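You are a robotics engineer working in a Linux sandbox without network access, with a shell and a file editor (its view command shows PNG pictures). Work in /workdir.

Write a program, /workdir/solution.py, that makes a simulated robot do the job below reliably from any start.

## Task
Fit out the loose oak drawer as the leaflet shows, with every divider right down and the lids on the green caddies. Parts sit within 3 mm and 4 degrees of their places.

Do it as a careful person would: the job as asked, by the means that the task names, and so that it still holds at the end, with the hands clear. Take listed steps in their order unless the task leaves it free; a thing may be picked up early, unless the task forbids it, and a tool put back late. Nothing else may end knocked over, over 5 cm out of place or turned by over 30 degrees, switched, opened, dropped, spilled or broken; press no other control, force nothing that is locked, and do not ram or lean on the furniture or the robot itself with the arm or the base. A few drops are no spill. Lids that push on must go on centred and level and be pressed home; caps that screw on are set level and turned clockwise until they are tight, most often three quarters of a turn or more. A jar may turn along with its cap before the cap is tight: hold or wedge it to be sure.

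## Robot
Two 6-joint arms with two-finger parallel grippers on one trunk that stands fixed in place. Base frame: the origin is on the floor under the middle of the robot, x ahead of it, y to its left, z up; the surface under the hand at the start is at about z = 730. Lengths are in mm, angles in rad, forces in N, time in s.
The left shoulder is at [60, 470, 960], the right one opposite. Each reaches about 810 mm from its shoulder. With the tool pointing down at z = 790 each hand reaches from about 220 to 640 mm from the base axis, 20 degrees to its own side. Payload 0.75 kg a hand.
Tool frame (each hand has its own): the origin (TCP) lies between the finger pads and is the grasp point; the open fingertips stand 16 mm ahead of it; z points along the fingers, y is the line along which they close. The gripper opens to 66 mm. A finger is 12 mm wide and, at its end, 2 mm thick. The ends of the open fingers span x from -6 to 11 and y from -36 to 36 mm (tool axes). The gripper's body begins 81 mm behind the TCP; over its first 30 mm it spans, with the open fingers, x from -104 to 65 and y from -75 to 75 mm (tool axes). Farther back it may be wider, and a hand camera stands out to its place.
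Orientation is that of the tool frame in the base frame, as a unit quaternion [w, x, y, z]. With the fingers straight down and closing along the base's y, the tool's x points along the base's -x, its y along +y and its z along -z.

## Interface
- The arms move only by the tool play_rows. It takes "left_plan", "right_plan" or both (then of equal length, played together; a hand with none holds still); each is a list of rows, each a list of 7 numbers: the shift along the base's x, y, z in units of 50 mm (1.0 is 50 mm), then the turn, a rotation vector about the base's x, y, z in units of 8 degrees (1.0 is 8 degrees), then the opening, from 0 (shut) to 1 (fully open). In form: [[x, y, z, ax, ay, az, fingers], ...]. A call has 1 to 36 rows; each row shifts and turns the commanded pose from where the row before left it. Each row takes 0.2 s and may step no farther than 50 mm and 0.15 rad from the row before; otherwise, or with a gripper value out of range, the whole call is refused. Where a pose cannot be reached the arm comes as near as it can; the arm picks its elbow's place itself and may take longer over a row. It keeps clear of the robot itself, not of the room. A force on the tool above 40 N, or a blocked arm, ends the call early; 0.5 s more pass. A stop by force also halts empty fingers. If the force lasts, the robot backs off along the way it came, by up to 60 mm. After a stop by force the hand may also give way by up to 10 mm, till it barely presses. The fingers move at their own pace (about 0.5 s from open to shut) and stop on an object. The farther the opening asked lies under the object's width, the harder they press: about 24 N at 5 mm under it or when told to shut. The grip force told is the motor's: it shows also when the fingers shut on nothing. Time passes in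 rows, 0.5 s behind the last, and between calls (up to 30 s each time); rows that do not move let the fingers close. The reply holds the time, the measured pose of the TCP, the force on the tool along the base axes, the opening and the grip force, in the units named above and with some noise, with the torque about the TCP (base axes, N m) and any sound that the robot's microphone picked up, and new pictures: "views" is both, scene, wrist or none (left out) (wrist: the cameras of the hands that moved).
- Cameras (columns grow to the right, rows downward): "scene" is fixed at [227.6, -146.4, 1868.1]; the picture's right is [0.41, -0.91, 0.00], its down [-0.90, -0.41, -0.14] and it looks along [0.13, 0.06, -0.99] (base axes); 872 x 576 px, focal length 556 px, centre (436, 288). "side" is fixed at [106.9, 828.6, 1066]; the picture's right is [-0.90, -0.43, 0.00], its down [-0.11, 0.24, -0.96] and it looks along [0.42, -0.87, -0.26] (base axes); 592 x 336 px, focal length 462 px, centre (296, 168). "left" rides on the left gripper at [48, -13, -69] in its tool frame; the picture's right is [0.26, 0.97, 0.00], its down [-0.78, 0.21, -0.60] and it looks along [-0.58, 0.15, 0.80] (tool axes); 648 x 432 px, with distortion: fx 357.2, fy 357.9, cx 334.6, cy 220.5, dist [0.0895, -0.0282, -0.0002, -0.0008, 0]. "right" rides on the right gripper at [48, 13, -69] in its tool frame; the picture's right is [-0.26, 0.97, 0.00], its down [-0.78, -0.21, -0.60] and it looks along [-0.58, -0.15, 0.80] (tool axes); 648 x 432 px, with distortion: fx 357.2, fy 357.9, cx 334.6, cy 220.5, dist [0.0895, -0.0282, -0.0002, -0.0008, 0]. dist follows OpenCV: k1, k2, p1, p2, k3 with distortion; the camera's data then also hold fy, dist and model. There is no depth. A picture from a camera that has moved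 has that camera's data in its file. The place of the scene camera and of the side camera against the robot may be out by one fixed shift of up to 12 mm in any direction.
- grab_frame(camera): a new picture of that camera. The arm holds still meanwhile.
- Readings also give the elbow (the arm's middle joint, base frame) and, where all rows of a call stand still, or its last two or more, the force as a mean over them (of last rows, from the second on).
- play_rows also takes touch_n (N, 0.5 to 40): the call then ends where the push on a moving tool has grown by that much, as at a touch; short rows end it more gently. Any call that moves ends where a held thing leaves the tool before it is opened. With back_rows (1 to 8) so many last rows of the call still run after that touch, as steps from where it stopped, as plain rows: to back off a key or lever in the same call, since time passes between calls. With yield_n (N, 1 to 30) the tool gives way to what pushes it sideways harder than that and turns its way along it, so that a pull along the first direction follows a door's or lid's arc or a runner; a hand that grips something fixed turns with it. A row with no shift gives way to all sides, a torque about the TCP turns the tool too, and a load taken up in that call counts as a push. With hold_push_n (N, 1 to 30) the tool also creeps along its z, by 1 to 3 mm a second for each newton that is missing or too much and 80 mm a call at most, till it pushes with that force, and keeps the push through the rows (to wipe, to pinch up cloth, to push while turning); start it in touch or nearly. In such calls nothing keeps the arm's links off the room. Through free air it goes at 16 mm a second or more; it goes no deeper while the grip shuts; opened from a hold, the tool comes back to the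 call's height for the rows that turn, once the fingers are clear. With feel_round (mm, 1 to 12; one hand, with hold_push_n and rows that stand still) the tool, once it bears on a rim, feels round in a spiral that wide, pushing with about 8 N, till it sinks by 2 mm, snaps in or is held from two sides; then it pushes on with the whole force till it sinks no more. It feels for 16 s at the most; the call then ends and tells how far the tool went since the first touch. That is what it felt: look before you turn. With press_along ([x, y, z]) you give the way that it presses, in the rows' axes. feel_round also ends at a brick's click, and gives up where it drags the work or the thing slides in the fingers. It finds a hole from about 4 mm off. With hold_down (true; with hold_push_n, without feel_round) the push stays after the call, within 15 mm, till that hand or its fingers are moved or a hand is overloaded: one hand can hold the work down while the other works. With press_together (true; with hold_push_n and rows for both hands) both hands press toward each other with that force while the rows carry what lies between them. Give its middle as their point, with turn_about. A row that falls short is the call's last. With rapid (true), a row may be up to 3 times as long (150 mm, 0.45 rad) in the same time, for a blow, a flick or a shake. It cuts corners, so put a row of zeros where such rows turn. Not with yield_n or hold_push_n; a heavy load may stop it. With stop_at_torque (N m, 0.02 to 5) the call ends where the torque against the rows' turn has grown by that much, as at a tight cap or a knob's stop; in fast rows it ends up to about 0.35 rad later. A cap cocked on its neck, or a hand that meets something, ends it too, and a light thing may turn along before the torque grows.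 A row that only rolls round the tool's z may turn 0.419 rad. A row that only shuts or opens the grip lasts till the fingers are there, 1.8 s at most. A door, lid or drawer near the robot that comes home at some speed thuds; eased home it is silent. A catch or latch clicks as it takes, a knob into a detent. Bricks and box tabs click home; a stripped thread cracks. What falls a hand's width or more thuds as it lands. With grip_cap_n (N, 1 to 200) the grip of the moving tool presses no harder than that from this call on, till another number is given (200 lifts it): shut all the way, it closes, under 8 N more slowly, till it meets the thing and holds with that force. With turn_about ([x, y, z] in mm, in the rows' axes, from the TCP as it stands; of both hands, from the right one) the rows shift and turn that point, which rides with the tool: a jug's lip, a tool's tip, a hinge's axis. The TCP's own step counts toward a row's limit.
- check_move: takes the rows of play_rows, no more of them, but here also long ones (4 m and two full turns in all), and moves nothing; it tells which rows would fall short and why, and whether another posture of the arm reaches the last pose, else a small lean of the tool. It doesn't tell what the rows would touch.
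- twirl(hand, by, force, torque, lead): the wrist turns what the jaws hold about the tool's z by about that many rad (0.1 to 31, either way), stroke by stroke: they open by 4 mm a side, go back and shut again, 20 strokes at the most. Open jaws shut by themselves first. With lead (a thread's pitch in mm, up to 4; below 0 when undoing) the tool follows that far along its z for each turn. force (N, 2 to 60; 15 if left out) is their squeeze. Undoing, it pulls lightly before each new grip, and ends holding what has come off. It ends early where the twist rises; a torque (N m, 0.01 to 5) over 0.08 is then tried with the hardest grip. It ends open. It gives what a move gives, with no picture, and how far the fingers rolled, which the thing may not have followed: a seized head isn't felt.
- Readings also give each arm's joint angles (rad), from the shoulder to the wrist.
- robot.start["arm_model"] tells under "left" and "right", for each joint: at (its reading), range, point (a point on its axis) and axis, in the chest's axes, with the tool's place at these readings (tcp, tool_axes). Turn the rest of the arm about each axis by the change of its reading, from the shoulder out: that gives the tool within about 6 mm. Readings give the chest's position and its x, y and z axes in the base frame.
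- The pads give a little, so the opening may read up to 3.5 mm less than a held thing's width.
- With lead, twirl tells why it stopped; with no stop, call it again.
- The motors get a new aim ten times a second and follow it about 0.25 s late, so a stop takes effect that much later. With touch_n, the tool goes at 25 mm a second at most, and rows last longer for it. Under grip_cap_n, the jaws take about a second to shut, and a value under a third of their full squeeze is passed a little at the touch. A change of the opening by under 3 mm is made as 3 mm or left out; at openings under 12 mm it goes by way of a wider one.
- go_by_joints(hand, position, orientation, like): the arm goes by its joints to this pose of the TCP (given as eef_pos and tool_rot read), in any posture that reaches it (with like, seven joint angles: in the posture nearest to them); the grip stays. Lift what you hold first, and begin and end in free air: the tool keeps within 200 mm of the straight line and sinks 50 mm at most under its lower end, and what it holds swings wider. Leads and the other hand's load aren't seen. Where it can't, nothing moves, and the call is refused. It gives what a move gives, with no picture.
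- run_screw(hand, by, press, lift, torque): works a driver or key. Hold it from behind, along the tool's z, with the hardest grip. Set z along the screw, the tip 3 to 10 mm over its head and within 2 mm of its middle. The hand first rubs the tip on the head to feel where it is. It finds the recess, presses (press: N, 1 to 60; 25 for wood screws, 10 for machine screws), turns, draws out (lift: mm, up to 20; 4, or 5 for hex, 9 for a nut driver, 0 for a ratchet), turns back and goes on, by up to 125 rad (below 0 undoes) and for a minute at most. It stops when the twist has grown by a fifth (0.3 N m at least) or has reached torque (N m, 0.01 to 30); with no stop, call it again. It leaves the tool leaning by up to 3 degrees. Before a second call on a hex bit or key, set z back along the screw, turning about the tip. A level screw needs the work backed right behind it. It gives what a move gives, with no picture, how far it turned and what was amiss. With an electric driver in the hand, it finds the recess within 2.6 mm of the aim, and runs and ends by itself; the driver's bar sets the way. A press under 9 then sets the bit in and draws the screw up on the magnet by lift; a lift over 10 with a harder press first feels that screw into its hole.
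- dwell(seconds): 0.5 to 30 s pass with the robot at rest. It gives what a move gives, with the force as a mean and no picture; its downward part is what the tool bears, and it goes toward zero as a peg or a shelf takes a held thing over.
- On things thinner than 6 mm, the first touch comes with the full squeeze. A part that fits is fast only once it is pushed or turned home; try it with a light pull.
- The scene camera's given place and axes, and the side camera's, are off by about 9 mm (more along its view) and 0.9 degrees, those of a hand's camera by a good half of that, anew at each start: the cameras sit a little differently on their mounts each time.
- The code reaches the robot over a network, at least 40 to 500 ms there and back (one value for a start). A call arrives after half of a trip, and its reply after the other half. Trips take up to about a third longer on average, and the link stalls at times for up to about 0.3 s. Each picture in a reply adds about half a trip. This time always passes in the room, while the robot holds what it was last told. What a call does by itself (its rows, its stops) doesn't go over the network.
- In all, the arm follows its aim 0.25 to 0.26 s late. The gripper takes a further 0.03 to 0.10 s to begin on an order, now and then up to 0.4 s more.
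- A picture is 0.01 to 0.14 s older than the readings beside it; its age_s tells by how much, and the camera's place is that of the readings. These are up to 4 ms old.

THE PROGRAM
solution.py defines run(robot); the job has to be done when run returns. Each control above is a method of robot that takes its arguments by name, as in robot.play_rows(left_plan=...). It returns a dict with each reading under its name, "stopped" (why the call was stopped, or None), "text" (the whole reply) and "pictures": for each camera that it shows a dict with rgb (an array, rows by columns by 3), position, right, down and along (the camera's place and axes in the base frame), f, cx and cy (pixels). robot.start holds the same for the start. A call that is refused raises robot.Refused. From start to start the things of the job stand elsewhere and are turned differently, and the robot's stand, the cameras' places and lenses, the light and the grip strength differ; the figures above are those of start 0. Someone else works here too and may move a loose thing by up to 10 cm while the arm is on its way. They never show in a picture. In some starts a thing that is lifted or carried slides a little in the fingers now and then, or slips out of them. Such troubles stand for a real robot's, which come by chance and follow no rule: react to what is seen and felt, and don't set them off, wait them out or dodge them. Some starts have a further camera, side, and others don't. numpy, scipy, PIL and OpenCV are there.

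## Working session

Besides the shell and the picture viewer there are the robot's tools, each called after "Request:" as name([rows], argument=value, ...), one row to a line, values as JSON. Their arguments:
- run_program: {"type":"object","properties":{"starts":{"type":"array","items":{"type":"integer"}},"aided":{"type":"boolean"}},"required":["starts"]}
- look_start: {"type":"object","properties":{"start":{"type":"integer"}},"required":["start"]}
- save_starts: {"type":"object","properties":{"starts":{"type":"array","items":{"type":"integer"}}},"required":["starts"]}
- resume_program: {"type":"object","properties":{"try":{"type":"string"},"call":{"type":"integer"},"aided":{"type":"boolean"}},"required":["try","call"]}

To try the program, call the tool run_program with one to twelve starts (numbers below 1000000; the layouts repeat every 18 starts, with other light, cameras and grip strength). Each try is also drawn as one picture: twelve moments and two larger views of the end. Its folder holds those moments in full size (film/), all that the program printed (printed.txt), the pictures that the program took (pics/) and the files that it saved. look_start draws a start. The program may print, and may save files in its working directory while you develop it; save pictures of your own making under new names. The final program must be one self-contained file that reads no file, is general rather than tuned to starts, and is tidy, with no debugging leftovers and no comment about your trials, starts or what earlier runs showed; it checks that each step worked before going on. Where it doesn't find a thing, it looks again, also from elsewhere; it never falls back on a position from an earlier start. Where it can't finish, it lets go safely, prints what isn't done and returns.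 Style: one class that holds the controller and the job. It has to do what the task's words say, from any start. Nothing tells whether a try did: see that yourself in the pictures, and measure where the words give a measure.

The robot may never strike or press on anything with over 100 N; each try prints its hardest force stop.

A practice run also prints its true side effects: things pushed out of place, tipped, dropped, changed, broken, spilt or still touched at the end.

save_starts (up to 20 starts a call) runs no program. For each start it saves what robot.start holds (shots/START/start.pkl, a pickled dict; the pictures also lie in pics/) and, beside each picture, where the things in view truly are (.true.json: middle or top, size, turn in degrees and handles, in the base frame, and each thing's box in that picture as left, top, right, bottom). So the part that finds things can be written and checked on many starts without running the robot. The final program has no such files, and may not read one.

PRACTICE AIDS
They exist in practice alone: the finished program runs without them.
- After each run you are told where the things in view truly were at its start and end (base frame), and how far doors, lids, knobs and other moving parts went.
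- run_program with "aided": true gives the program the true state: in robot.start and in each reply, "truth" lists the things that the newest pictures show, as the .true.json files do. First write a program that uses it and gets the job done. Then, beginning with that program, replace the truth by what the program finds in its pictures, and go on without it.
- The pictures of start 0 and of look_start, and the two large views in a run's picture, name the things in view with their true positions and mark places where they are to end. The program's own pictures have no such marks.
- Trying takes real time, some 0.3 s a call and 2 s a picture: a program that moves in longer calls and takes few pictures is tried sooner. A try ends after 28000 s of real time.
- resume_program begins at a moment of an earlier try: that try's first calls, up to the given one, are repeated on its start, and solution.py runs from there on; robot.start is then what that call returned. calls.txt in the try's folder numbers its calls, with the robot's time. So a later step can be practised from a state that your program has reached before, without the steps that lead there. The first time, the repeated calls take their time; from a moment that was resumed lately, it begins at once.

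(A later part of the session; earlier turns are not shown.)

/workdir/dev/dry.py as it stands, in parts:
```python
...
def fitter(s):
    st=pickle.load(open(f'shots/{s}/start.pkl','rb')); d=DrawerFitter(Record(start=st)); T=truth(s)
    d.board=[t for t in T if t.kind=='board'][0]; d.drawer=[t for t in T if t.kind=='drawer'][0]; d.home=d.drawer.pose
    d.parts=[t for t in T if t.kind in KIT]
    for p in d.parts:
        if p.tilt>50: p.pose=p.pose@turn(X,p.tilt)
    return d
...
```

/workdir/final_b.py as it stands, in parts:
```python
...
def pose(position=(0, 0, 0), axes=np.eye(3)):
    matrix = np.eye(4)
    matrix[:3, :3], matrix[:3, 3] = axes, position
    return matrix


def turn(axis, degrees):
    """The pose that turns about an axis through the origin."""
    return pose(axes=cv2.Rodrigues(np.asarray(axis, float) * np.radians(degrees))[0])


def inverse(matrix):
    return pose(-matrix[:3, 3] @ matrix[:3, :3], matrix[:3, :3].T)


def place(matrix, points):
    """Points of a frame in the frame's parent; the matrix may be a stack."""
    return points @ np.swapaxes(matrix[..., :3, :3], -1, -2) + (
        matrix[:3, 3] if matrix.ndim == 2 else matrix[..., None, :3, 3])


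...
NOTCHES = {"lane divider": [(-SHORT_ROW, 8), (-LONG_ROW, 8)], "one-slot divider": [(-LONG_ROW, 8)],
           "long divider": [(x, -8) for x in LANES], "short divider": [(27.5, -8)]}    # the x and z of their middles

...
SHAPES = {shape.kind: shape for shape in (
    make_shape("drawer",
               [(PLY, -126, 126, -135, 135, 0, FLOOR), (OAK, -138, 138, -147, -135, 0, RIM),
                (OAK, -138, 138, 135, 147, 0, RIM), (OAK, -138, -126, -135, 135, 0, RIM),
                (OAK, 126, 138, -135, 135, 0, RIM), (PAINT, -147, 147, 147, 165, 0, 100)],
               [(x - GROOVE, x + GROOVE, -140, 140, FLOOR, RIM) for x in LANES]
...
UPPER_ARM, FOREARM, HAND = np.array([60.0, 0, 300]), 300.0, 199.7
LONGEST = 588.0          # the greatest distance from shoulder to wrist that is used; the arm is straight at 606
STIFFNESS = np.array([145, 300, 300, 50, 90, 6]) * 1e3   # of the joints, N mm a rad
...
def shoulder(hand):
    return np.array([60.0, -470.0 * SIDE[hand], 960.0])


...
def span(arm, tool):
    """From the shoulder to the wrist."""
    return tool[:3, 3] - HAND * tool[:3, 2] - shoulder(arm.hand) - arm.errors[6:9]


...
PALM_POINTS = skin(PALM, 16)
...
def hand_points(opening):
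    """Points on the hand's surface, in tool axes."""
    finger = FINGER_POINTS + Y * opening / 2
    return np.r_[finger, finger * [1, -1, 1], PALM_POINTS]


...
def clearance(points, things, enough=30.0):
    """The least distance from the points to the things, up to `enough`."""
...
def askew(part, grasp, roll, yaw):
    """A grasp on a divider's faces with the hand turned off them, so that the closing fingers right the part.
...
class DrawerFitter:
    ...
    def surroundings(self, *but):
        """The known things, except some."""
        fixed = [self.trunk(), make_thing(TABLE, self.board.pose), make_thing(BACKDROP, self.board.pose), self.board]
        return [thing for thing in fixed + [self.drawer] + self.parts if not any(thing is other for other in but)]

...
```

```bash
cd /workdir && cat > dev/cp.py <<'EOF'
exec(open('dev/dry.py').read().split("if __name__")[0])
def load_cp(f):
    class U(pickle.Unpickler):
        def persistent_load(_,k): return np.ones(k[1],k[2]) if isinstance(k,tuple) else SHAPES[k]
    d=fitter(0); vars(d).update(U(open(f,'rb')).load()); return d
EOF
cat > dev/t67.py <<'EOF'
exec(open('dev/cp.py').read())
import glob
for f in sys.argv[1:]:
    d=load_cp(glob.glob(f)[-1]); part=max([p for p in d.parts if p.kind=='short divider' and p.seat is None],key=lambda p:p.pose[0,3])
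    d.parts=[p for p in d.parts if p.kind!='short divider' or p is part]
    arm=d.arms['right']; print(f,'part on board',place(inverse(d.board.pose),part.pose[:3,3]),'y axis',part.pose[:3,1],'z',part.pose[:3,2],'from shoulder',part.pose[:3,3]-shoulder('right')-arm.errors[6:9],'J',arm.errors[:6]*1e3)
    obs=d.surroundings(part); out=[]
    for i,g in enumerate(d.grasps[part.kind]):
        nominal=part.pose@g.pose
        if nominal[2,2]>-0.2: continue
        for roll,yaw in itertools.product((0,-14,14,-26,26,-36,36,-45,45),(0,-20,20,-40,40)) if g.width==8 else [(0,0)]:
            if np.linalg.norm(span(arm,nominal@turn(X,roll)@turn(Z,yaw)))>LONGEST+20: continue
            tool,w=askew(part,g,roll,yaw) if roll or yaw else (g.pose,g.width); T=part.pose@tool; L=np.linalg.norm(span(arm,T))
            if T[2,2]>-0.5 or L>LONGEST+10: continue
            op=min(w+min(9,g.spare),66); P=place(T,hand_points(op)); rooms=[clearance(P,[o],6) for o in obs]
            rb=clearance(np.r_[place(T,PALM_POINTS),place(T@pose(-30*Z),hand_points(op))],obs,15)
            back=next((b for b in (0,1,2,3,4,6,8) if clearance(place(T@pose(-b*Z),hand_points(op)),obs,6)>0.8),99)
            if rb>2 and back<99: out.append((max(L-LONGEST,0)*1.5+back,'g%d w%.0f d%.0f r%d y%d L%.0f down%.2f room %.1f %s back %d rb %.0f op %.0f'%(i,g.width,g.depth,roll,yaw,L,-T[2,2],min(rooms),obs[int(np.argmin(rooms))].kind[:8],back,rb,op)))
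    out.sort(); print(len(out),[sum(o[0]<=k for o in out) for k in (0,1,2,3,4,6,8)]); print('\n'.join('  '+o[1] for o in out[::2][:9]))
EOF
OMP_NUM_THREADS=1 timeout 560 python3 dev/t67.py 'runs/029_start40/cp_s6_3*' 'runs/025_start22/cp_s6_2*' 'runs/028_start49/cp_s6_2[79]*' 'runs/028_start49/cp_s6_3*'
```

```text
runs/029_start40/cp_s6_3* part on board [ 202.18 -178.19    6.69] y axis [1.   0.04 0.  ] z [-0.  0.  1.] from shoulder [ 675.57  245.26 -214.66] J [ -9.56   0.82  -1.24  -6.2  -23.57 -19.73]
45 [np.int64(4), np.int64(5), np.int64(6), np.int64(6), np.int64(7), np.int64(9), np.int64(22)]
  g620 w8 d8 r36 y-40 L573 down0.74 room 1.3 board back 0 rb 10 op 33
  g638 w8 d8 r36 y-40 L575 down0.74 room 1.1 board back 0 rb 3 op 33
  g617 w8 d8 r-36 y-40 L581 down0.79 room 0.3 leaflet  back 1 rb 8 op 37
  g685 w8 d8 r-45 y20 L588 down0.70 room 0.0 leaflet  back 3 rb 4 op 33
  g689 w8 d8 r-45 y20 L577 down0.69 room 0.0 leaflet  back 6 rb 2 op 34
  g670 w8 d8 r36 y-20 L592 down0.79 room 2.1 leaflet  back 0 rb 2 op 27
  g671 w8 d8 r-36 y20 L593 down0.79 room 1.3 leaflet  back 0 rb 3 op 31
  g419 w8 d12 r-36 y-40 L584 down0.79 room 0.0 leaflet  back 8 rb 9 op 40
  g616 w8 d8 r36 y40 L585 down0.79 room 0.0 leaflet  back 8 rb 9 op 40
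runs/025_start22/cp_s6_2* part on board [ 202.37 -177.72    6.07] y axis [ 1.    0.05 -0.02] z [ 0.02 -0.    1.  ] from shoulder [ 674.13  249.53 -214.49] J [ -3.66   0.68  -1.73  -6.5  -23.76 -25.11]
43 [np.int64(3), np.int64(6), np.int64(8), np.int64(9), np.int64(10), np.int64(16), np.int64(22)]
  g620 w8 d8 r36 y0 L579 down0.75 room 0.9 leaflet  back 0 rb 2 op 26
  g638 w8 d8 r36 y-40 L579 down0.75 room 0.9 board back 0 rb 5 op 33
  g621 w8 d8 r-36 y-40 L578 down0.75 room 0.3 leaflet  back 1 rb 10 op 34
  g635 w8 d8 r-36 y-40 L588 down0.80 room 0.0 leaflet  back 2 rb 3 op 37
  g617 w8 d8 r-36 y-40 L585 down0.80 room 0.0 leaflet  back 3 rb 10 op 37
  g653 w8 d8 r-36 y-20 L592 down0.80 room 2.0 leaflet  back 0 rb 3 op 27
  g422 w8 d12 r36 y0 L581 down0.75 room 0.0 leaflet  back 6 rb 3 op 29
  g688 w8 d8 r45 y20 L581 down0.70 room 0.0 leaflet  back 6 rb 5 op 34
  g685 w8 d8 r-45 y20 L590 down0.72 room 0.0 leaflet  back 4 rb 6 op 33
runs/028_start49/cp_s6_2[79]* part on board [ 205.57 -212.83    4.82] y axis [-0.82 -0.04  0.57] z [ 0.57 -0.01  0.82] from shoulder [ 622.29  171.24 -216.73] J [  3.59  -4.09   3.77   5.   -15.9  -52.3 ]
0 [0, 0, 0, 0, 0, 0, 0]

runs/028_start49/cp_s6_3* part on board [ 205.13 -212.85    2.37] y axis [-0.56 -0.01  0.83] z [0.83 0.   0.56] from shoulder [ 622.13  170.98 -219.88] J [  3.95  -2.96   2.89   4.44 -15.93 -52.62]
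3 [0, 2, 2, 2, 2, 3, 3]
  g783 w5 d4 r0 y0 L523 down0.76 room 0.7 board back 1 rb 4 op 12
  g787 w5 d4 r0 y0 L521 down0.76 room 0.0 board back 6 rb 3 op 12
```

```bash
cd /workdir && ls && wc -l src/*.py
```

```text
cases
dev
fake
final_025.py
final_a.py
final_b.py
pics
runs
shots
solution.py
src
src_025
src_028
src_029
src_030
src_031
src_036
src_ctx10
start0
    82 src/10_geometry.py
   193 src/20_shapes.py
   182 src/25_arm.py
   324 src/30_vision.py
   269 src/32_finding.py
   174 src/35_planning.py
   847 src/50_job.py
  2071 total
```

```bash
cd /workdir && cat src/35_planning.py
```

```text
# ---------------------------------------------------------------- grasps and routes

HAND_OVER_COST, SLIDE_COST = 2.5, 2.5


def holds_on(shape):
    """The boxes by which a part can be pinched, each with the axis across the pads, a way for the fingers to come
    in, how deep they reach, a cost, and how much wider than the box they may open."""
    def holds(box, across, ways, depth, cost=0.0, twist=0, spare=FULL_OPENING):
        return [Record(box=box, across=across, inward=way, depth=depth, cost=cost, twist=turn(Z, twist), spare=spare)
                for way in ways if way @ across == 0]

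    body, any_way = shape.solids[0], (X, -X, Y, -Y, Z, -Z)
    if shape.kind == "lid":
        found = [holds(body, Y, any_way, 12, 4, twist) for twist in (0, 90)]
        found += [holds(shape.solids[-1], Y, [-Z], 13, twist % 90 / 150, twist) for twist in (0, 45, 90, 135)]
    elif shape.kind.endswith("caddy"):
        found = [holds(body, Y, any_way, 12, 0, twist) for twist in (0, 90)]
        found += [holds(corners((-27, 27, 22, 27, -29, 29)), Y, [-Z], 18, 0.3, twist) for twist in (0, 90, 180, 270)]
    else:
        found = [holds(body, Y, any_way, 18), holds(body, Z, (Y, -Y), 6.5, 1.5)]
        if shape.kind == "short divider":
            found += [holds(body, Y, any_way, 12, 0.5), holds(body, Y, any_way, 8, 3)]
        middles, (z, *_) = zip(*NOTCHES[shape.kind])
        ends = np.sort([*body[:, 0], *np.add(middles, GROOVE), *np.subtract(middles, GROOVE)]).reshape(-1, 2)
        found += [holds(corners((*tooth, -4, 4, z - 8, z + 8)), X, (Y, -Y), depth, cost, spare=7)    # by a notch
                  for tooth in ends if np.ptp(tooth) < 56 for depth, cost in ((6.5, 4), (4, 6))]
    return sum(found, [])


def grasps_on(shape):
    """The ways to pinch a part: the tool's pose in the part's frame, the width between the pads and a cost."""
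    grasps, itself, is_divider = [], [obstacle(shape.boxes, np.eye(4))], shape.kind in NOTCHES
    for hold in holds_on(shape):
        along = np.cross(hold.across, hold.inward)
        width, height, length = np.ptp(hold.box, axis=0) @ np.abs([hold.across, hold.inward, along]).T
        depth, room = min(hold.depth, height + 3), int(length / 2 - 14)
        by_notch, is_knob = hold.spare < FULL_OPENING, shape.kind == "lid" and width < 20
        shifts = np.linspace(-room, room, 5 + 2 * (room // 55)) if length > 60 else (-2, 0, 2) if by_notch else [0]
        leans = (0, -6, 6, -14, 14, -24, 24) if by_notch else (0, -12, 12, -24, 24, -34, 34, -45, 45)
        for shift, lean, side in itertools.product(shifts, leans, (-1, 1)):
            sine, cosine = np.sin(np.radians(lean)), np.cos(np.radians(lean))
            approach = hold.inward * cosine + along * sine
            pad = hold.box.mean(0) + along * shift + hold.inward * (depth - height / 2 - 4 * cosine - 5 * abs(sine))
            axes = np.c_[np.cross(side * hold.across, approach), side * hold.across, approach]
            tool = hold.twist @ pose(pad - (TIP - 4) * approach - 2 * axes[:, 0], axes)
            patch = pad + block((-6, 0, 6), (-1, 1), [0]) @ [along, hold.across * (width / 2 - 1), hold.inward]
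            on_wood = ((patch[:, None] >= shape.boxes[:, 0]) & (patch[:, None] <= shape.boxes[:, 1])).all(2).any(1)
            fingers_clear = is_knob or clearance(place(tool, hand_points(width + 2)), itself) > 0.5
            if (on_wood.all() or not is_divider or by_notch) and fingers_clear and (
                    clearance(place(tool, PALM_POINTS), itself) > 7):
                cost = hold.cost + (shift / 90) ** 2 + (lean / 40) ** 2
                grasps.append(Record(pose=tool, width=width, depth=depth, cost=cost, spare=hold.spare,
                                     plain=lean in (0, -34, 34) and cost < 3.2 and depth > 11.5 + is_divider))
    return grasps


def lined_up(grasp, miss, share=0.0):
    """A part's pose in the tool's frame when the tool is off its grasp by `miss`; the pads leave only a share
    of what lies across them."""
    return inverse(grasp.pose @ moved(np.eye(4), offset(miss, np.eye(4)) * np.resize([1, share], 6)))


def stance_cost(arm, tool, opening, obstacles):
    """What it costs to have the hand there, coming from behind it or from above."""
    cost = strain(arm, tool)
    if cost == np.inf or tool[2, 2] > -0.6 or strain(arm, pose(20 * Z) @ tool) == np.inf:
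        return np.inf
    room = clearance(place(tool, hand_points(opening)), obstacles, 6)
    if room < 0.8:
        return np.inf
    behind = np.r_[place(tool, PALM_POINTS), place(tool @ pose(-30 * Z), hand_points(opening))]
    room_behind = clearance(behind, obstacles, 15)
    return np.inf if room_behind < 4 else cost + (1 - room / 6) ** 2 + 2 * (1 - room_behind / 15) ** 2


def askew(part, grasp, roll, yaw):
    """A grasp on a divider's faces with the hand turned off them, so that the closing fingers right the part.
    Gives the tool's pose in the part's frame and the room that the part takes between the pads."""
    mouth = pose((TIP - grasp.depth) * Z)
    tool = grasp.pose @ mouth @ turn(X, roll) @ turn(Z, yaw) @ inverse(mouth)
    points = place(inverse(tool), part.shape.skin)
    across = points[(np.abs(points[:, 0] - 2) < 7 + 0.45 * (TIP - points[:, 2])) & (points[:, 2] < TIP + 2), 1]
    return tool @ pose(Y * (across.min() + across.max()) / 2), np.ptp(across)


def ways_to_pick(arms, part, grasps, obstacles, rough=False):
    """For each hand and grasp that can take the part: the cost, the tool's pose on the part and the opening."""
    ways = {}
    for arm, (index, grasp) in itertools.product(arms.values(), enumerate(grasps)):
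        nominal = part.pose @ grasp.pose
        if nominal[2, 2] > -0.2 or np.linalg.norm(span(arm, nominal)) > LONGEST + 140 * rough:
            continue
        skews = itertools.product((0, -14, 14, -26, 26, -36, 36, -45, 45), (0, -20, 20, -40, 40))
        best = Record(cost=np.inf)
        for roll, yaw in skews if rough and grasp.width == 8 else [(0, 0)]:
            extra = grasp.cost / 2 + bool(roll or yaw) * (1.5 + (roll / 25) ** 2 + (yaw / 25) ** 2)
            if extra > best.cost or np.linalg.norm(span(arm, nominal @ turn(X, roll) @ turn(Z, yaw))) > LONGEST + 10:
                continue
            tool, width = askew(part, grasp, roll, yaw) if roll or yaw else (grasp.pose, grasp.width)
            tested = part.pose @ tool @ pose(-3 * Z * (grasp.depth < 5))    # a shallow grasp may find its own depth
            for spare, risk in ((22, 0), (9, 0.7)):
                opening = min(width + min(spare, grasp.spare), FULL_OPENING)
                cost = stance_cost(arm, tested, opening, obstacles) + extra + risk
                if cost < best.cost:
                    best = ways[arm.hand, index] = Record(cost=cost, tool=tool, opening=opening)
    return ways


def ways_to_put(arms, grasps, targets, obstacles):
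    """For each hand and grasp that can bring the part to one of the target poses: the cost and that target."""
    ways = {}
    for arm, (index, grasp), target in itertools.product(arms.values(), enumerate(grasps), targets):
        cost = stance_cost(arm, target.pose @ grasp.pose, grasp.width + 8, obstacles) + grasp.cost
        if cost < ways.get((arm.hand, index), Record(cost=np.inf)).cost:
            ways[arm.hand, index] = Record(cost=cost, target=target)
    return ways


def fit_together(given, taken):
    """Whether two hands have room to hold a part by these two grasps at once."""
    if given.pose[:3, 2] @ taken.pose[:3, 2] > 0.75 and np.linalg.norm(given.pose[:3, 3] - taken.pose[:3, 3]) < 70:
        return False
    giver = hand_obstacle(given.pose, given.width + 16)
    return clearance(place(taken.pose, hand_points(taken.width + 16)), [giver], 9) == 9


def meeting(giver, given, taker, taken):
    """The pose in which a part can pass from one grasp to another, or None."""
    wrists = {arm.hand: place(grasp, -HAND * Z) for arm, grasp in ((giver, given), (taker, taken))}
    left = unit(wrists["left"] - wrists["right"])
    up = -given[:3, 2] - taken[:3, 2] + 0.05 * given[:3, 0]
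    up = unit(up - left * (left @ up))
    level = inverse(pose((given[:3, 3] + taken[:3, 3]) / 2, np.c_[np.cross(left, up), left, up]))
    best, least = None, np.inf
    for ahead, yaw, pitch in itertools.product((330, 390), (0, -25, 25), (0, -25)):
        where = pose([ahead, 0, BOARD_TOP + 215]) @ turn(Z, yaw) @ turn(Y, pitch) @ level
        cost = (abs(yaw) + abs(pitch)) / 100
        for (arm, grasp), back in itertools.product(((giver, given), (taker, taken)), (0, 55)):
            cost += strain(arm, where @ grasp @ pose(-back * Z)) if cost < least else 0
        if cost < least:
            best, least = where, cost
    return best


def find_route(arms, grasps, starts, ends):
    """The cheapest series of holds (hand, grasp) that leads from a start to an end by hand-overs, and its cost."""
    def rest(hold):
        return ends[hold].cost if hold in ends else HAND_OVER_COST + cheapest[hold[0]]

    cheapest = {hand: min([way.cost + HAND_OVER_COST * (hold[0] == hand) for hold, way in ends.items()] + [np.inf])
                for hand in arms}
    queue = sorted((way.cost + rest(hold), way.cost, (hold,)) for hold, way in starts.items())
    reached, tries = set(), 0
    while queue and ends and tries < 8000:
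        total, cost, route = heapq.heappop(queue)
        hand, index = route[-1]
        if route[-1] in reached:
            continue
        if len(route) > 1:
            tries += 1
            giver, given, taken = arms[route[-2][0]], grasps[route[-2][1]], grasps[index]
            if not fit_together(given, taken) or meeting(giver, given.pose, arms[hand], taken.pose) is None:
                continue
        if route[-1] in ends:
            return route, total
        reached.add(route[-1])
        for hold in itertools.product([OTHER[hand]], range(len(grasps))):
            if hold in ends or grasps[hold[1]].plain and len(route) < 3:
                onward = cost + HAND_OVER_COST + (0 if hold in ends else grasps[hold[1]].cost / 2)
                heapq.heappush(queue, (onward + rest(hold), onward, route + (hold,)))
    return None, np.inf
```

```bash
cd /workdir && sed -n 1,420p src/50_job.py
```

```text
# ---------------------------------------------------------------- the controller and the job

ATTEMPTS = 25


class Trouble(Exception):
    """A step did not go as planned; the things have to be looked for anew."""


class DrawerFitter:
    """Moves the two arms, keeps a model of the bench from the pictures, and fits out the drawer."""

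    def __init__(self, robot):
        self.robot, self.reply = robot, robot.start
        self.arms = {}
        for hand in SIDE:
            lens = make_view(robot.start["pictures"][hand])
            self.arms[hand] = make_arm(hand, self.reading(hand), inverse(self.reading(hand)) @ lens.pose)
            self.arms[hand].lens = lens
        self.scene = self.board = self.drawer = self.home = None    # home is where the drawer stood at first
        self.parts, self.random = [], np.random.default_rng(0)
        self.grasps = {kind: grasps_on(SHAPES[kind]) for kind in KIT}

    # ------------------------------------------------------------ moving

    def reading(self, hand):
        w, *xyz = self.reply[hand + "_tool_rot"]
        return pose(self.reply[hand + "_eef_pos"], Rotation.from_quat([*xyz, w]).as_matrix())

    def sense(self, reply):
        self.reply = reply
        for arm in self.arms.values():
            arm.joints = joints_for(arm.hand, self.reading(arm.hand))
            if arm.held:
                arm.held.pose = self.tool(arm) @ arm.grip

    def tool(self, arm):
        return tool_at(arm, arm.joints)

    def width(self, arm):
        return self.reply[arm.hand + "_gripper_width"]

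    def play(self, arm, rows):
        for first in range(0, len(rows), 36):
            plan = [[*map(float, row), arm.opening / FULL_OPENING] for row in rows[first:first + 36]]
            self.sense(self.robot.play_rows(**{arm.hand + "_plan": plan}))
            short = np.linalg.norm(offset(self.tool(arm), tool_at(arm, arm.goal))[:3]) > 15
            if self.reply["stopped"] or short and "out of reach" in self.reply["text"]:
                arm.goal, arm.aim = arm.joints, arm.joints + arm.sag
                arm.lag_doubt[:, 0, 0] += 0.01 ** 2
                raise Trouble(f"the {arm.hand} arm was stopped: {self.reply['stopped'] or 'out of reach'}")

    def drive(self, arm, path, pace=40.0, pushing=False, free=True):
        """Leads the joints through a list of readings, at so many mm a row, allowing for their friction.

        While `pushing`, the path goes on from the last goal, so that the push is kept. Where a `free` move ends
        tells more about the friction."""
        begin = arm.joints
        at = arm.goal if pushing else begin
        lag, legs, course = arm.aim - at, [], np.zeros(6)
        for joints in path:
            moving = np.abs(joints - at) > 0.0008
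            course = np.where(moving, np.sign(joints - at), course)
            needed = np.where(moving, arm.sag + arm.play * course, np.clip(lag, arm.sag - arm.play, arm.sag + arm.play))
            if np.abs(needed - lag).max() > 0.004:
                legs.append((at + needed, max(pace, 30)))
            legs.append((joints + needed, pace))
            at, lag = joints, needed
        commands = [links(arm.hand, arm.aim)[-1]]
        for aim, speed in legs:
            trace = [links(arm.hand, joints)[-1] for joints in np.linspace(arm.aim, aim, 5)]
            steps = np.array([offset(b, a) for a, b in zip(trace, trace[1:])])
            size = 4 * max(np.linalg.norm(steps[:, :3], axis=1).max(), 330 * np.linalg.norm(steps[:, 3:], axis=1).max())
            commands += [links(arm.hand, joints)[-1] for joints in np.linspace(arm.aim, aim, int(size / speed) + 2)[1:]]
            arm.aim = aim
        arm.goal = at
        self.play(arm, [offset(b, a) / np.repeat([50, np.radians(8)], 3) for a, b in zip(commands, commands[1:])])
        if free and not pushing:
            self.learn_lag(arm, course, arm.joints - begin)

    def learn_lag(self, arm, course, travelled):
        """Updates each joint's sag and play from where a free move has ended."""
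        arm.lag_doubt += np.diag([0.03, 0.003]) ** 2 * np.linalg.norm(travelled) + np.diag([5e-4, 2e-4]) ** 2
        for joint in np.flatnonzero(course):
            factors = np.array([1, course[joint]])
            surprise = (arm.aim - arm.joints - arm.sag - arm.play * course)[joint]
            if abs(travelled[joint]) > 0.001 or surprise * course[joint] > 0:
                doubt = arm.lag_doubt[joint]
                gain = doubt @ factors / (factors @ doubt @ factors + 0.002 ** 2)
                arm.sag[joint] += gain[0] * surprise
                arm.play[joint] = np.clip(arm.play[joint] + gain[1] * surprise, 0.001, 0.045)
                doubt -= np.outer(gain, factors @ doubt)

    def line(self, arm, start, end, pitch=25.0):
        """The readings along a straight move of the tool."""
        step = offset(end, start)
        count = int(max(np.linalg.norm(step[:3]), 200 * np.linalg.norm(step[3:])) / pitch) + 1
        return [readings_for(arm, moved(start, step * k / count)) for k in range(1, count + 1)]

    def move(self, arm, tool, pace=15.0, free=True):
        self.drive(arm, self.line(arm, self.tool(arm), tool), pace, free=free)

    def settle(self, arm, tool, tolerance=1.0, lever=60.0, tries=4):
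        """Moves to a pose until points `lever` mm from the tool are within the tolerance."""
        for _ in range(tries):
            error = offset(tool, self.tool(arm))
            if max(np.linalg.norm(error[:3]), lever * np.linalg.norm(error[3:])) < tolerance:
                return
            self.move(arm, tool)

    def fingers(self, arm, opening):
        arm.opening = min(opening, FULL_OPENING)
        self.play(arm, [np.zeros(6)] * 2)

    def trunk(self):
        return obstacle(TRUNK, pose(np.mean([arm.errors[6:9] for arm in self.arms.values()], axis=0)))

    def surroundings(self, *but):
        """The known things, except some."""
        fixed = [self.trunk(), make_thing(TABLE, self.board.pose), make_thing(BACKDROP, self.board.pose), self.board]
        return [thing for thing in fixed + [self.drawer] + self.parts if not any(thing is other for other in but)]

    def other_arm(self, arm):
        """The other arm as obstacles."""
        other = self.arms[OTHER[arm.hand]]
        tool = self.tool(other)
        return [hand_obstacle(tool, self.width(other)), obstacle(FOREARM_BOX[None], forearm_frame(other, tool))]

    def body_points(self, arm, opening):
        points = hand_points(opening)
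        return np.r_[points, place(arm.grip, arm.held.shape.outline)] if arm.held else points

    def way_to(self, arm, end, opening):
        """A path of readings to a pose, over the things and past the other arm, and how tight it is (0 to 1)."""
        start, points = self.tool(arm), self.body_points(arm, opening)
        obstacles = self.surroundings(arm.held) + self.other_arm(arm)
        ends = [(tool[:3, 3], clearance(place(tool, points), obstacles)) for tool in (start, end)]
        best, least = None, np.inf
        for aside, back, height in itertools.product((0, 110), (0, 80), (0, 110, 150, 200, 260, 340)):
            stops = [start, *[raised(tool @ pose(-back * Z), BOARD_TOP + height) for tool in (start, end)], end]
            first, last = (readings_for(arm, pose(-SIDE[arm.hand] * aside * Y) @ stop) for stop in stops[1:3])
            rise, fall = self.line(arm, *stops[:2]), [readings_for(arm, stops[2])] + self.line(arm, *stops[2:])
            path, tightness = rise + [first, last] + fall, 0
            for joints in [joints for a, b in zip(path, path[1:])
                           for joints in np.linspace(a, b, int(np.abs(b - a).max() / 0.06) + 2)[1:]]:
                tool = tool_at(arm, joints)
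                wanted = min(25, *[0.8 * room + 0.15 * np.linalg.norm(tool[:3, 3] - spot) for spot, room in ends])
                tightness = max(tightness, (wanted - clearance(place(tool, points), obstacles, wanted)) / (wanted + 2))
                if tightness >= least:
                    break
            if tightness < least:
                best, least = path, tightness
            if least < 0.1:
                break
        return best, least

    def travel(self, arm, tool, opening=None):
        """Takes the hand through free air to a pose; an idle other arm makes room for it."""
        opening = arm.opening if opening is None else opening
        widest, other = max(opening, self.width(arm)), self.arms[OTHER[arm.hand]]
        path, tightness = self.way_to(arm, tool, widest)
        room = clearance(place(tool, self.body_points(arm, widest)), self.other_arm(arm), 60)
        if (tightness > 0.3 or room < 60) and not other.held and not self.is_parked(other):
            self.park(other)
            path, tightness = self.way_to(arm, tool, widest)
        if tightness > 0.8:
            raise Trouble(f"the {arm.hand} hand has no clear way")
        arm.opening = opening
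        self.drive(arm, path, 32 if arm.held else 42)

    def parking(self, arm):
        return pose([230, -600 * SIDE[arm.hand], 1040]) @ turn(Z, -40 * SIDE[arm.hand]) @ DOWN

    def is_parked(self, arm):
        return np.linalg.norm(offset(self.tool(arm), self.parking(arm))[:3]) < 60

    def park(self, arm):
        """Takes an arm out to its side, where it hides nothing from the scene camera."""
        if self.is_parked(arm):
            return
        if self.board is None:
            above = raised(self.tool(arm), 1020)
            self.drive(arm, self.line(arm, self.tool(arm), above) + [readings_for(arm, self.parking(arm))])
        else:
            self.drive(arm, self.way_to(arm, self.parking(arm), max(arm.opening, self.width(arm)))[0])

    # ------------------------------------------------------------ looking

    def mask_arms(self, view, own=None):
        """Takes the robot's arms out of a view's free pixels."""
        for arm in self.arms.values():
            hulls = arm_hulls(arm, self.tool(arm), self.width(arm))
            cover(view, hulls[:2] if arm is own else hulls, 5 if arm.looks > 3 else 16)

    def hand_views(self, arms):
        """New views of these arms' cameras."""
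        plans = {arm.hand + "_plan": [[0.0] * 6 + [arm.opening / FULL_OPENING]] for arm in arms}
        self.sense(self.robot.play_rows(**plans, views="wrist"))
        views = []
        for arm in arms:
            view = make_view(self.reply["pictures"][arm.hand])
            view.arm, view.joints = arm, arm.joints
            expect(view)
            self.mask_arms(view, arm)
            views.append(view)
        return views

    def look(self, arms, doubts=()):
        """Takes pictures with hand cameras and learns from them; gives the views."""
        views = self.hand_views(arms)
        self.interpret(views, doubts)
        return views

    def interpret(self, views, doubts=()):
        """Fits hand cameras, the drawer and the things in doubt to the pictures."""
        for view in views:
            expect(view)
        if not any(thing is self.drawer for thing, _ in doubts):
            doubts = [(self.drawer, resting(1.2, 0.35)), *doubts]
        things = [thing for thing, _ in doubts]
        before = [thing.pose for thing in things]
        slip = spread((4.5, 0, 5), (0, 5, 0))
        slips = {id(arm.held): self.in_hand(arm, slip) for arm in self.arms.values() if arm.held}
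        knocks = [slips.get(id(thing), 8 * doubt) for thing, doubt in doubts]
        calibrated = register(views, [self.board, self.drawer], doubts, knocks, self.surroundings())
        for view in views:
            calibrate(view)
        for thing, old in zip(things, before):
            if thing.agree < 0.45:
                thing.pose = old
        if self.drawer.agree < 0.4 and self.drawer.seen > 80 and calibrated:
            raise Trouble("the drawer is not where it was")
        self.drawer.pose = on_board(self.drawer.pose)
        for part in things:
            if part is not self.drawer and part.seat is not None:
                part.seat = inverse(self.drawer.pose) @ part.pose
        self.carry_fitted()

    def carry_fitted(self):
        """Lets the parts in the drawer follow it."""
        for part in self.parts:
            if part.seat is not None:
                part.pose = self.drawer.pose @ part.seat

    def lens(self, arm):
        """The hand's camera as a view in tool axes, without the fingers and the picture's margin."""
        lens = Record(**{**vars(arm.lens), "pose": camera_at(arm, np.eye(4)), "free": arm.lens.free.copy()})
        cover(lens, arm_hulls(arm, np.eye(4), FULL_OPENING)[:2], 12)
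        lens.free[:15] = lens.free[-15:] = lens.free[:, :15] = lens.free[:, -15:] = False
        return lens

    def viewpoints(self, arm, points, distances=(190, 250, 320), yaws=range(0, 360, 20), leans=(0, -17, 17),
                   room=25.0, also=()):
        """For each attitude of the hand, the pose from which its camera shows the points best: worth and pose."""
        lens, body = self.lens(arm), hand_points(FULL_OPENING)
        ahead = [lens.pose[:3, 3] + distance * sight_lines(lens, np.array([lens.centre[0], row]))
                 for distance in distances for row in (95, 190)]
        obstacles = self.surroundings() + self.other_arm(arm) + list(also)
        solid, found = [thing for thing in obstacles if thing.shape is not BACKDROP], []
        for yaw, lean in itertools.product(yaws, leans):
            options = []
            for spot in ahead:
                tool = pose(points.mean(0)) @ turn(Z, yaw) @ DOWN @ turn(Y, lean) @ pose(-spot)
                if self.awkwardness(arm, tool) < 1 and clearance(place(tool, body), obstacles, room) == room:
                    rays = place(tool, lens.pose[:3, 3]) - points
                    length = np.linalg.norm(rays, axis=1)
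                    worth = np.sqrt(np.clip(rays[:, 2] / length, 0, 0.7)) * 250 / (length + 80)
                    worth *= lookup(lens.free, project(lens, place(inverse(tool), points)))
                    worth *= cast(solid, points[0] + rays[0], -unit(rays))[0] > length - 3
                    options += [(worth.mean() - self.awkwardness(arm, tool), tool)] * bool(worth.any())
            found += sorted(options, key=lambda option: option[0])[-1:]
        return sorted(found, key=lambda option: -option[0])

    def awkwardness(self, arm, tool):
        return 0.03 * strain(arm, tool) + 0.015 * np.abs(readings_for(arm, tool) - arm.joints).sum()

    def go_to_first(self, arm, options):
        """Takes the open hand to the first of these poses that it has a clear way to."""
        for _, tool in options[:6]:
            if self.way_to(arm, tool, FULL_OPENING)[1] < 0.3 or not self.arms[OTHER[arm.hand]].held:
                self.travel(arm, tool, FULL_OPENING)
                return True
        return False

    # ------------------------------------------------------------ finding the things

    def scene_view(self):
        """A new view of the fixed camera, with both arms out of its way."""
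        for arm in self.arms.values():
            self.park(arm)
        view = make_view(self.robot.grab_frame(camera="scene")["pictures"]["scene"])
        view.pose = view.pose if self.scene is None else self.scene
        self.mask_arms(view)
        return view

    def find_bench(self, view):
        """Finds the board and the drawer. The board as the fixed camera sees it sets the frame for all else."""
        board = make_thing(SHAPES["board"], pose([480, 0, BOARD_TOP]))
        sweep(view, board, [board, make_thing(TABLE, board.pose)], 190, 10)
        drawer = make_thing(SHAPES["drawer"], board.pose)
        world = [make_thing(TABLE, board.pose), make_thing(BACKDROP, board.pose), board]
        fit([view], [board], world, [(view, spread(10, 1)), (board, resting(40, 3))], (12, 9) + WIDE)
        sweep(view, drawer, world + [drawer], 130, 14)
        balance(view, world + [drawer])
        fit([view], [board, drawer], world + [drawer],
            [(drawer, resting(5, 2)), (view, spread(10, 1)), (board, resting(40, 3))], WIDE[2:], [resting(8, 1)])
        if min(board.agree, drawer.agree) < 0.5:
            raise Trouble("the board and the drawer are not in sight")
        board.pose, drawer.pose, self.home = on_board(board.pose), on_board(drawer.pose), on_board(drawer.pose)
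        self.scene, self.board, self.drawer = view.pose, board, drawer

    def review(self, view):
        """Follows the drawer in a view of the fixed camera, and doubts the loose parts that have left their places."""
        balance(view, self.surroundings())
        for mm, degrees in ((0, 0), (110, 25)):
            if mm:
                sweep(view, self.drawer, self.surroundings(*self.parts), mm, degrees)
                self.carry_fitted()
            fit([view], [self.drawer], self.surroundings(), [(self.drawer, resting(5, 2))], WIDE[2:], [resting(8, 1)])
            self.drawer.pose = on_board(self.drawer.pose)
            self.carry_fitted()
            if self.drawer.agree > 0.6:
                break
        else:
            raise Trouble("the drawer is not in sight")
        for part in self.parts:
            if part.seat is None:
                twin = make_thing(part.shape, part.pose)
                fit([view], [twin], self.surroundings(part) + [twin], [(twin, resting(3, 3))], WIDE[2:])
                shift = np.abs(corner_shifts(part.shape, twin.pose, part.pose)).max()
                part.sure &= twin.seen < 6 or twin.agree > 0.55 and shift < 3.5

    def take_bearings(self, arm):
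        """Has a hand look at the bench from several sides, which tells the errors of its arm; gives the views."""
        side, views = -SIDE[arm.hand], []
        for along, yaw, lean in ((110, -20, 0), (290, 50, 0), (60, -90, 10), (200, -30, -25), (370, 0, 25),
                                 (150, -140, 0), (380, -60, -10)):
            points = place(self.board.pose, block((-120, 0, 120), side * (along + np.array([-90, 0, 90])), [45]))
            if self.go_to_first(arm, self.viewpoints(arm, points, (280, 360), side * (yaw + np.array([-20, 0, 20])),
                                                     [lean], 70 if arm.looks < 2 else 40)):
                views += self.look([arm])
        for share in (0.4, 0.2) if len(views) > 3 else ():    # early fits may have misled; go over them, best first
            arm.error_doubt = np.diag((share * ERROR_SIZES) ** 2)
            for view in sorted(views, key=lambda view: -view.agree * min(view.seen, 200)):
                self.interpret([view])
        self.park(arm)
        return [view for view in views if view.agree > 0.62]

    def missing(self):
        return KIT - Counter(part.kind for part in self.parts)

    def recognise(self, views):
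        """Seeks all parts that are not known for sure in these views."""
        guesses = [(part.kind, part.pose) for part in self.parts if part.seat is not None and not part.sure]
        self.parts = [part for part in self.parts if part.sure]
        guesses += [(kind, self.drawer.pose @ seat) for kind, seat in self.open_seats()]
        if not self.missing():
            return
        world, found = self.surroundings(), []
        evidences = [make_evidence(view, world) for view in views]
        for kind in sorted(self.missing().elements(), key=HUNTING_ORDER.index):
            part = seek(SHAPES[kind], evidences, world + found, ground_of(world + found, self.board),
                        [where for guessed, where in guesses if guessed == kind], self.random)
            if part:
                found.append(part)
                for evidence in evidences:
                    explain(evidence, [part])
        fit(views, [self.board, self.drawer] + self.parts + found, world + found,
            [(view, spread(0.7, 0.13)) for view in views[1:]] + [(part, spread(2.5, 4)) for part in found],
            WIDE[1:], spacing=8)
        for part in found:
            part.margin = tell_notches(views, part, world + found) if part.kind in NOTCHES else np.inf
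        for part in sorted(found, key=lambda part: -part.margin):
            part.sure = (len(views) > 1 and part.kind in self.missing()
                         and part.agree > 0.65 and part.seen > 70 and part.margin > 2.5)
            in_drawer = inverse(self.drawer.pose) @ part.pose
            part.seat = in_drawer if (np.abs(in_drawer[:2, 3]) < [138, 160]).all() else None
            self.parts.append(part)

    def examine(self, part, views):
        """Looks at a part from near by, at its face and from elsewhere than in these views; gives the new view."""
        points, options = place(part.pose, block(*part.shape.solids[0].T)), []
        eyes = np.array([view.pose[:3, 3] for view in views] + [1e4 * Z])
        for arm in self.arms.values():
            for worth, tool in self.viewpoints(arm, points, leans=(0, -17, -34, -50, 17)):
                eye = camera_at(arm, tool)[:3, 3]
                worth *= min(np.linalg.norm(eyes - eye, axis=1).min() / 150, 1)
                options.append((worth * (0.4 + abs(unit(eye - part.pose[:3, 3]) @ part.pose[:3, 1])), arm, tool))
        if not options:
            return []
        _, arm, tool = max(options, key=lambda option: option[0])
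        self.travel(arm, tool, FULL_OPENING)
        return self.look([arm])

    def survey(self):
        """Seeks all things that are not known for sure: with the fixed camera, then with those of the hands."""
        views = [self.scene_view()]
        if self.board is None:
            self.find_bench(views[0])
        self.review(views[0])
        self.recognise(views)
        searched = False
        for _ in range(4):
            doubtful = [part for part in self.parts if not part.sure]
            if not searched and (self.missing() or min(arm.looks for arm in self.arms.values()) < 4):
                views, searched = sum(map(self.take_bearings, self.arms.values()), views), True
            elif doubtful:
                for part in doubtful:
                    views += self.examine(part, views)
            else:
                break
            self.recognise(views)

    # ------------------------------------------------------------ held parts

    def grips(self, arm, grasp):
        return abs(self.width(arm) + 1 - grasp.width) < 3.5
```

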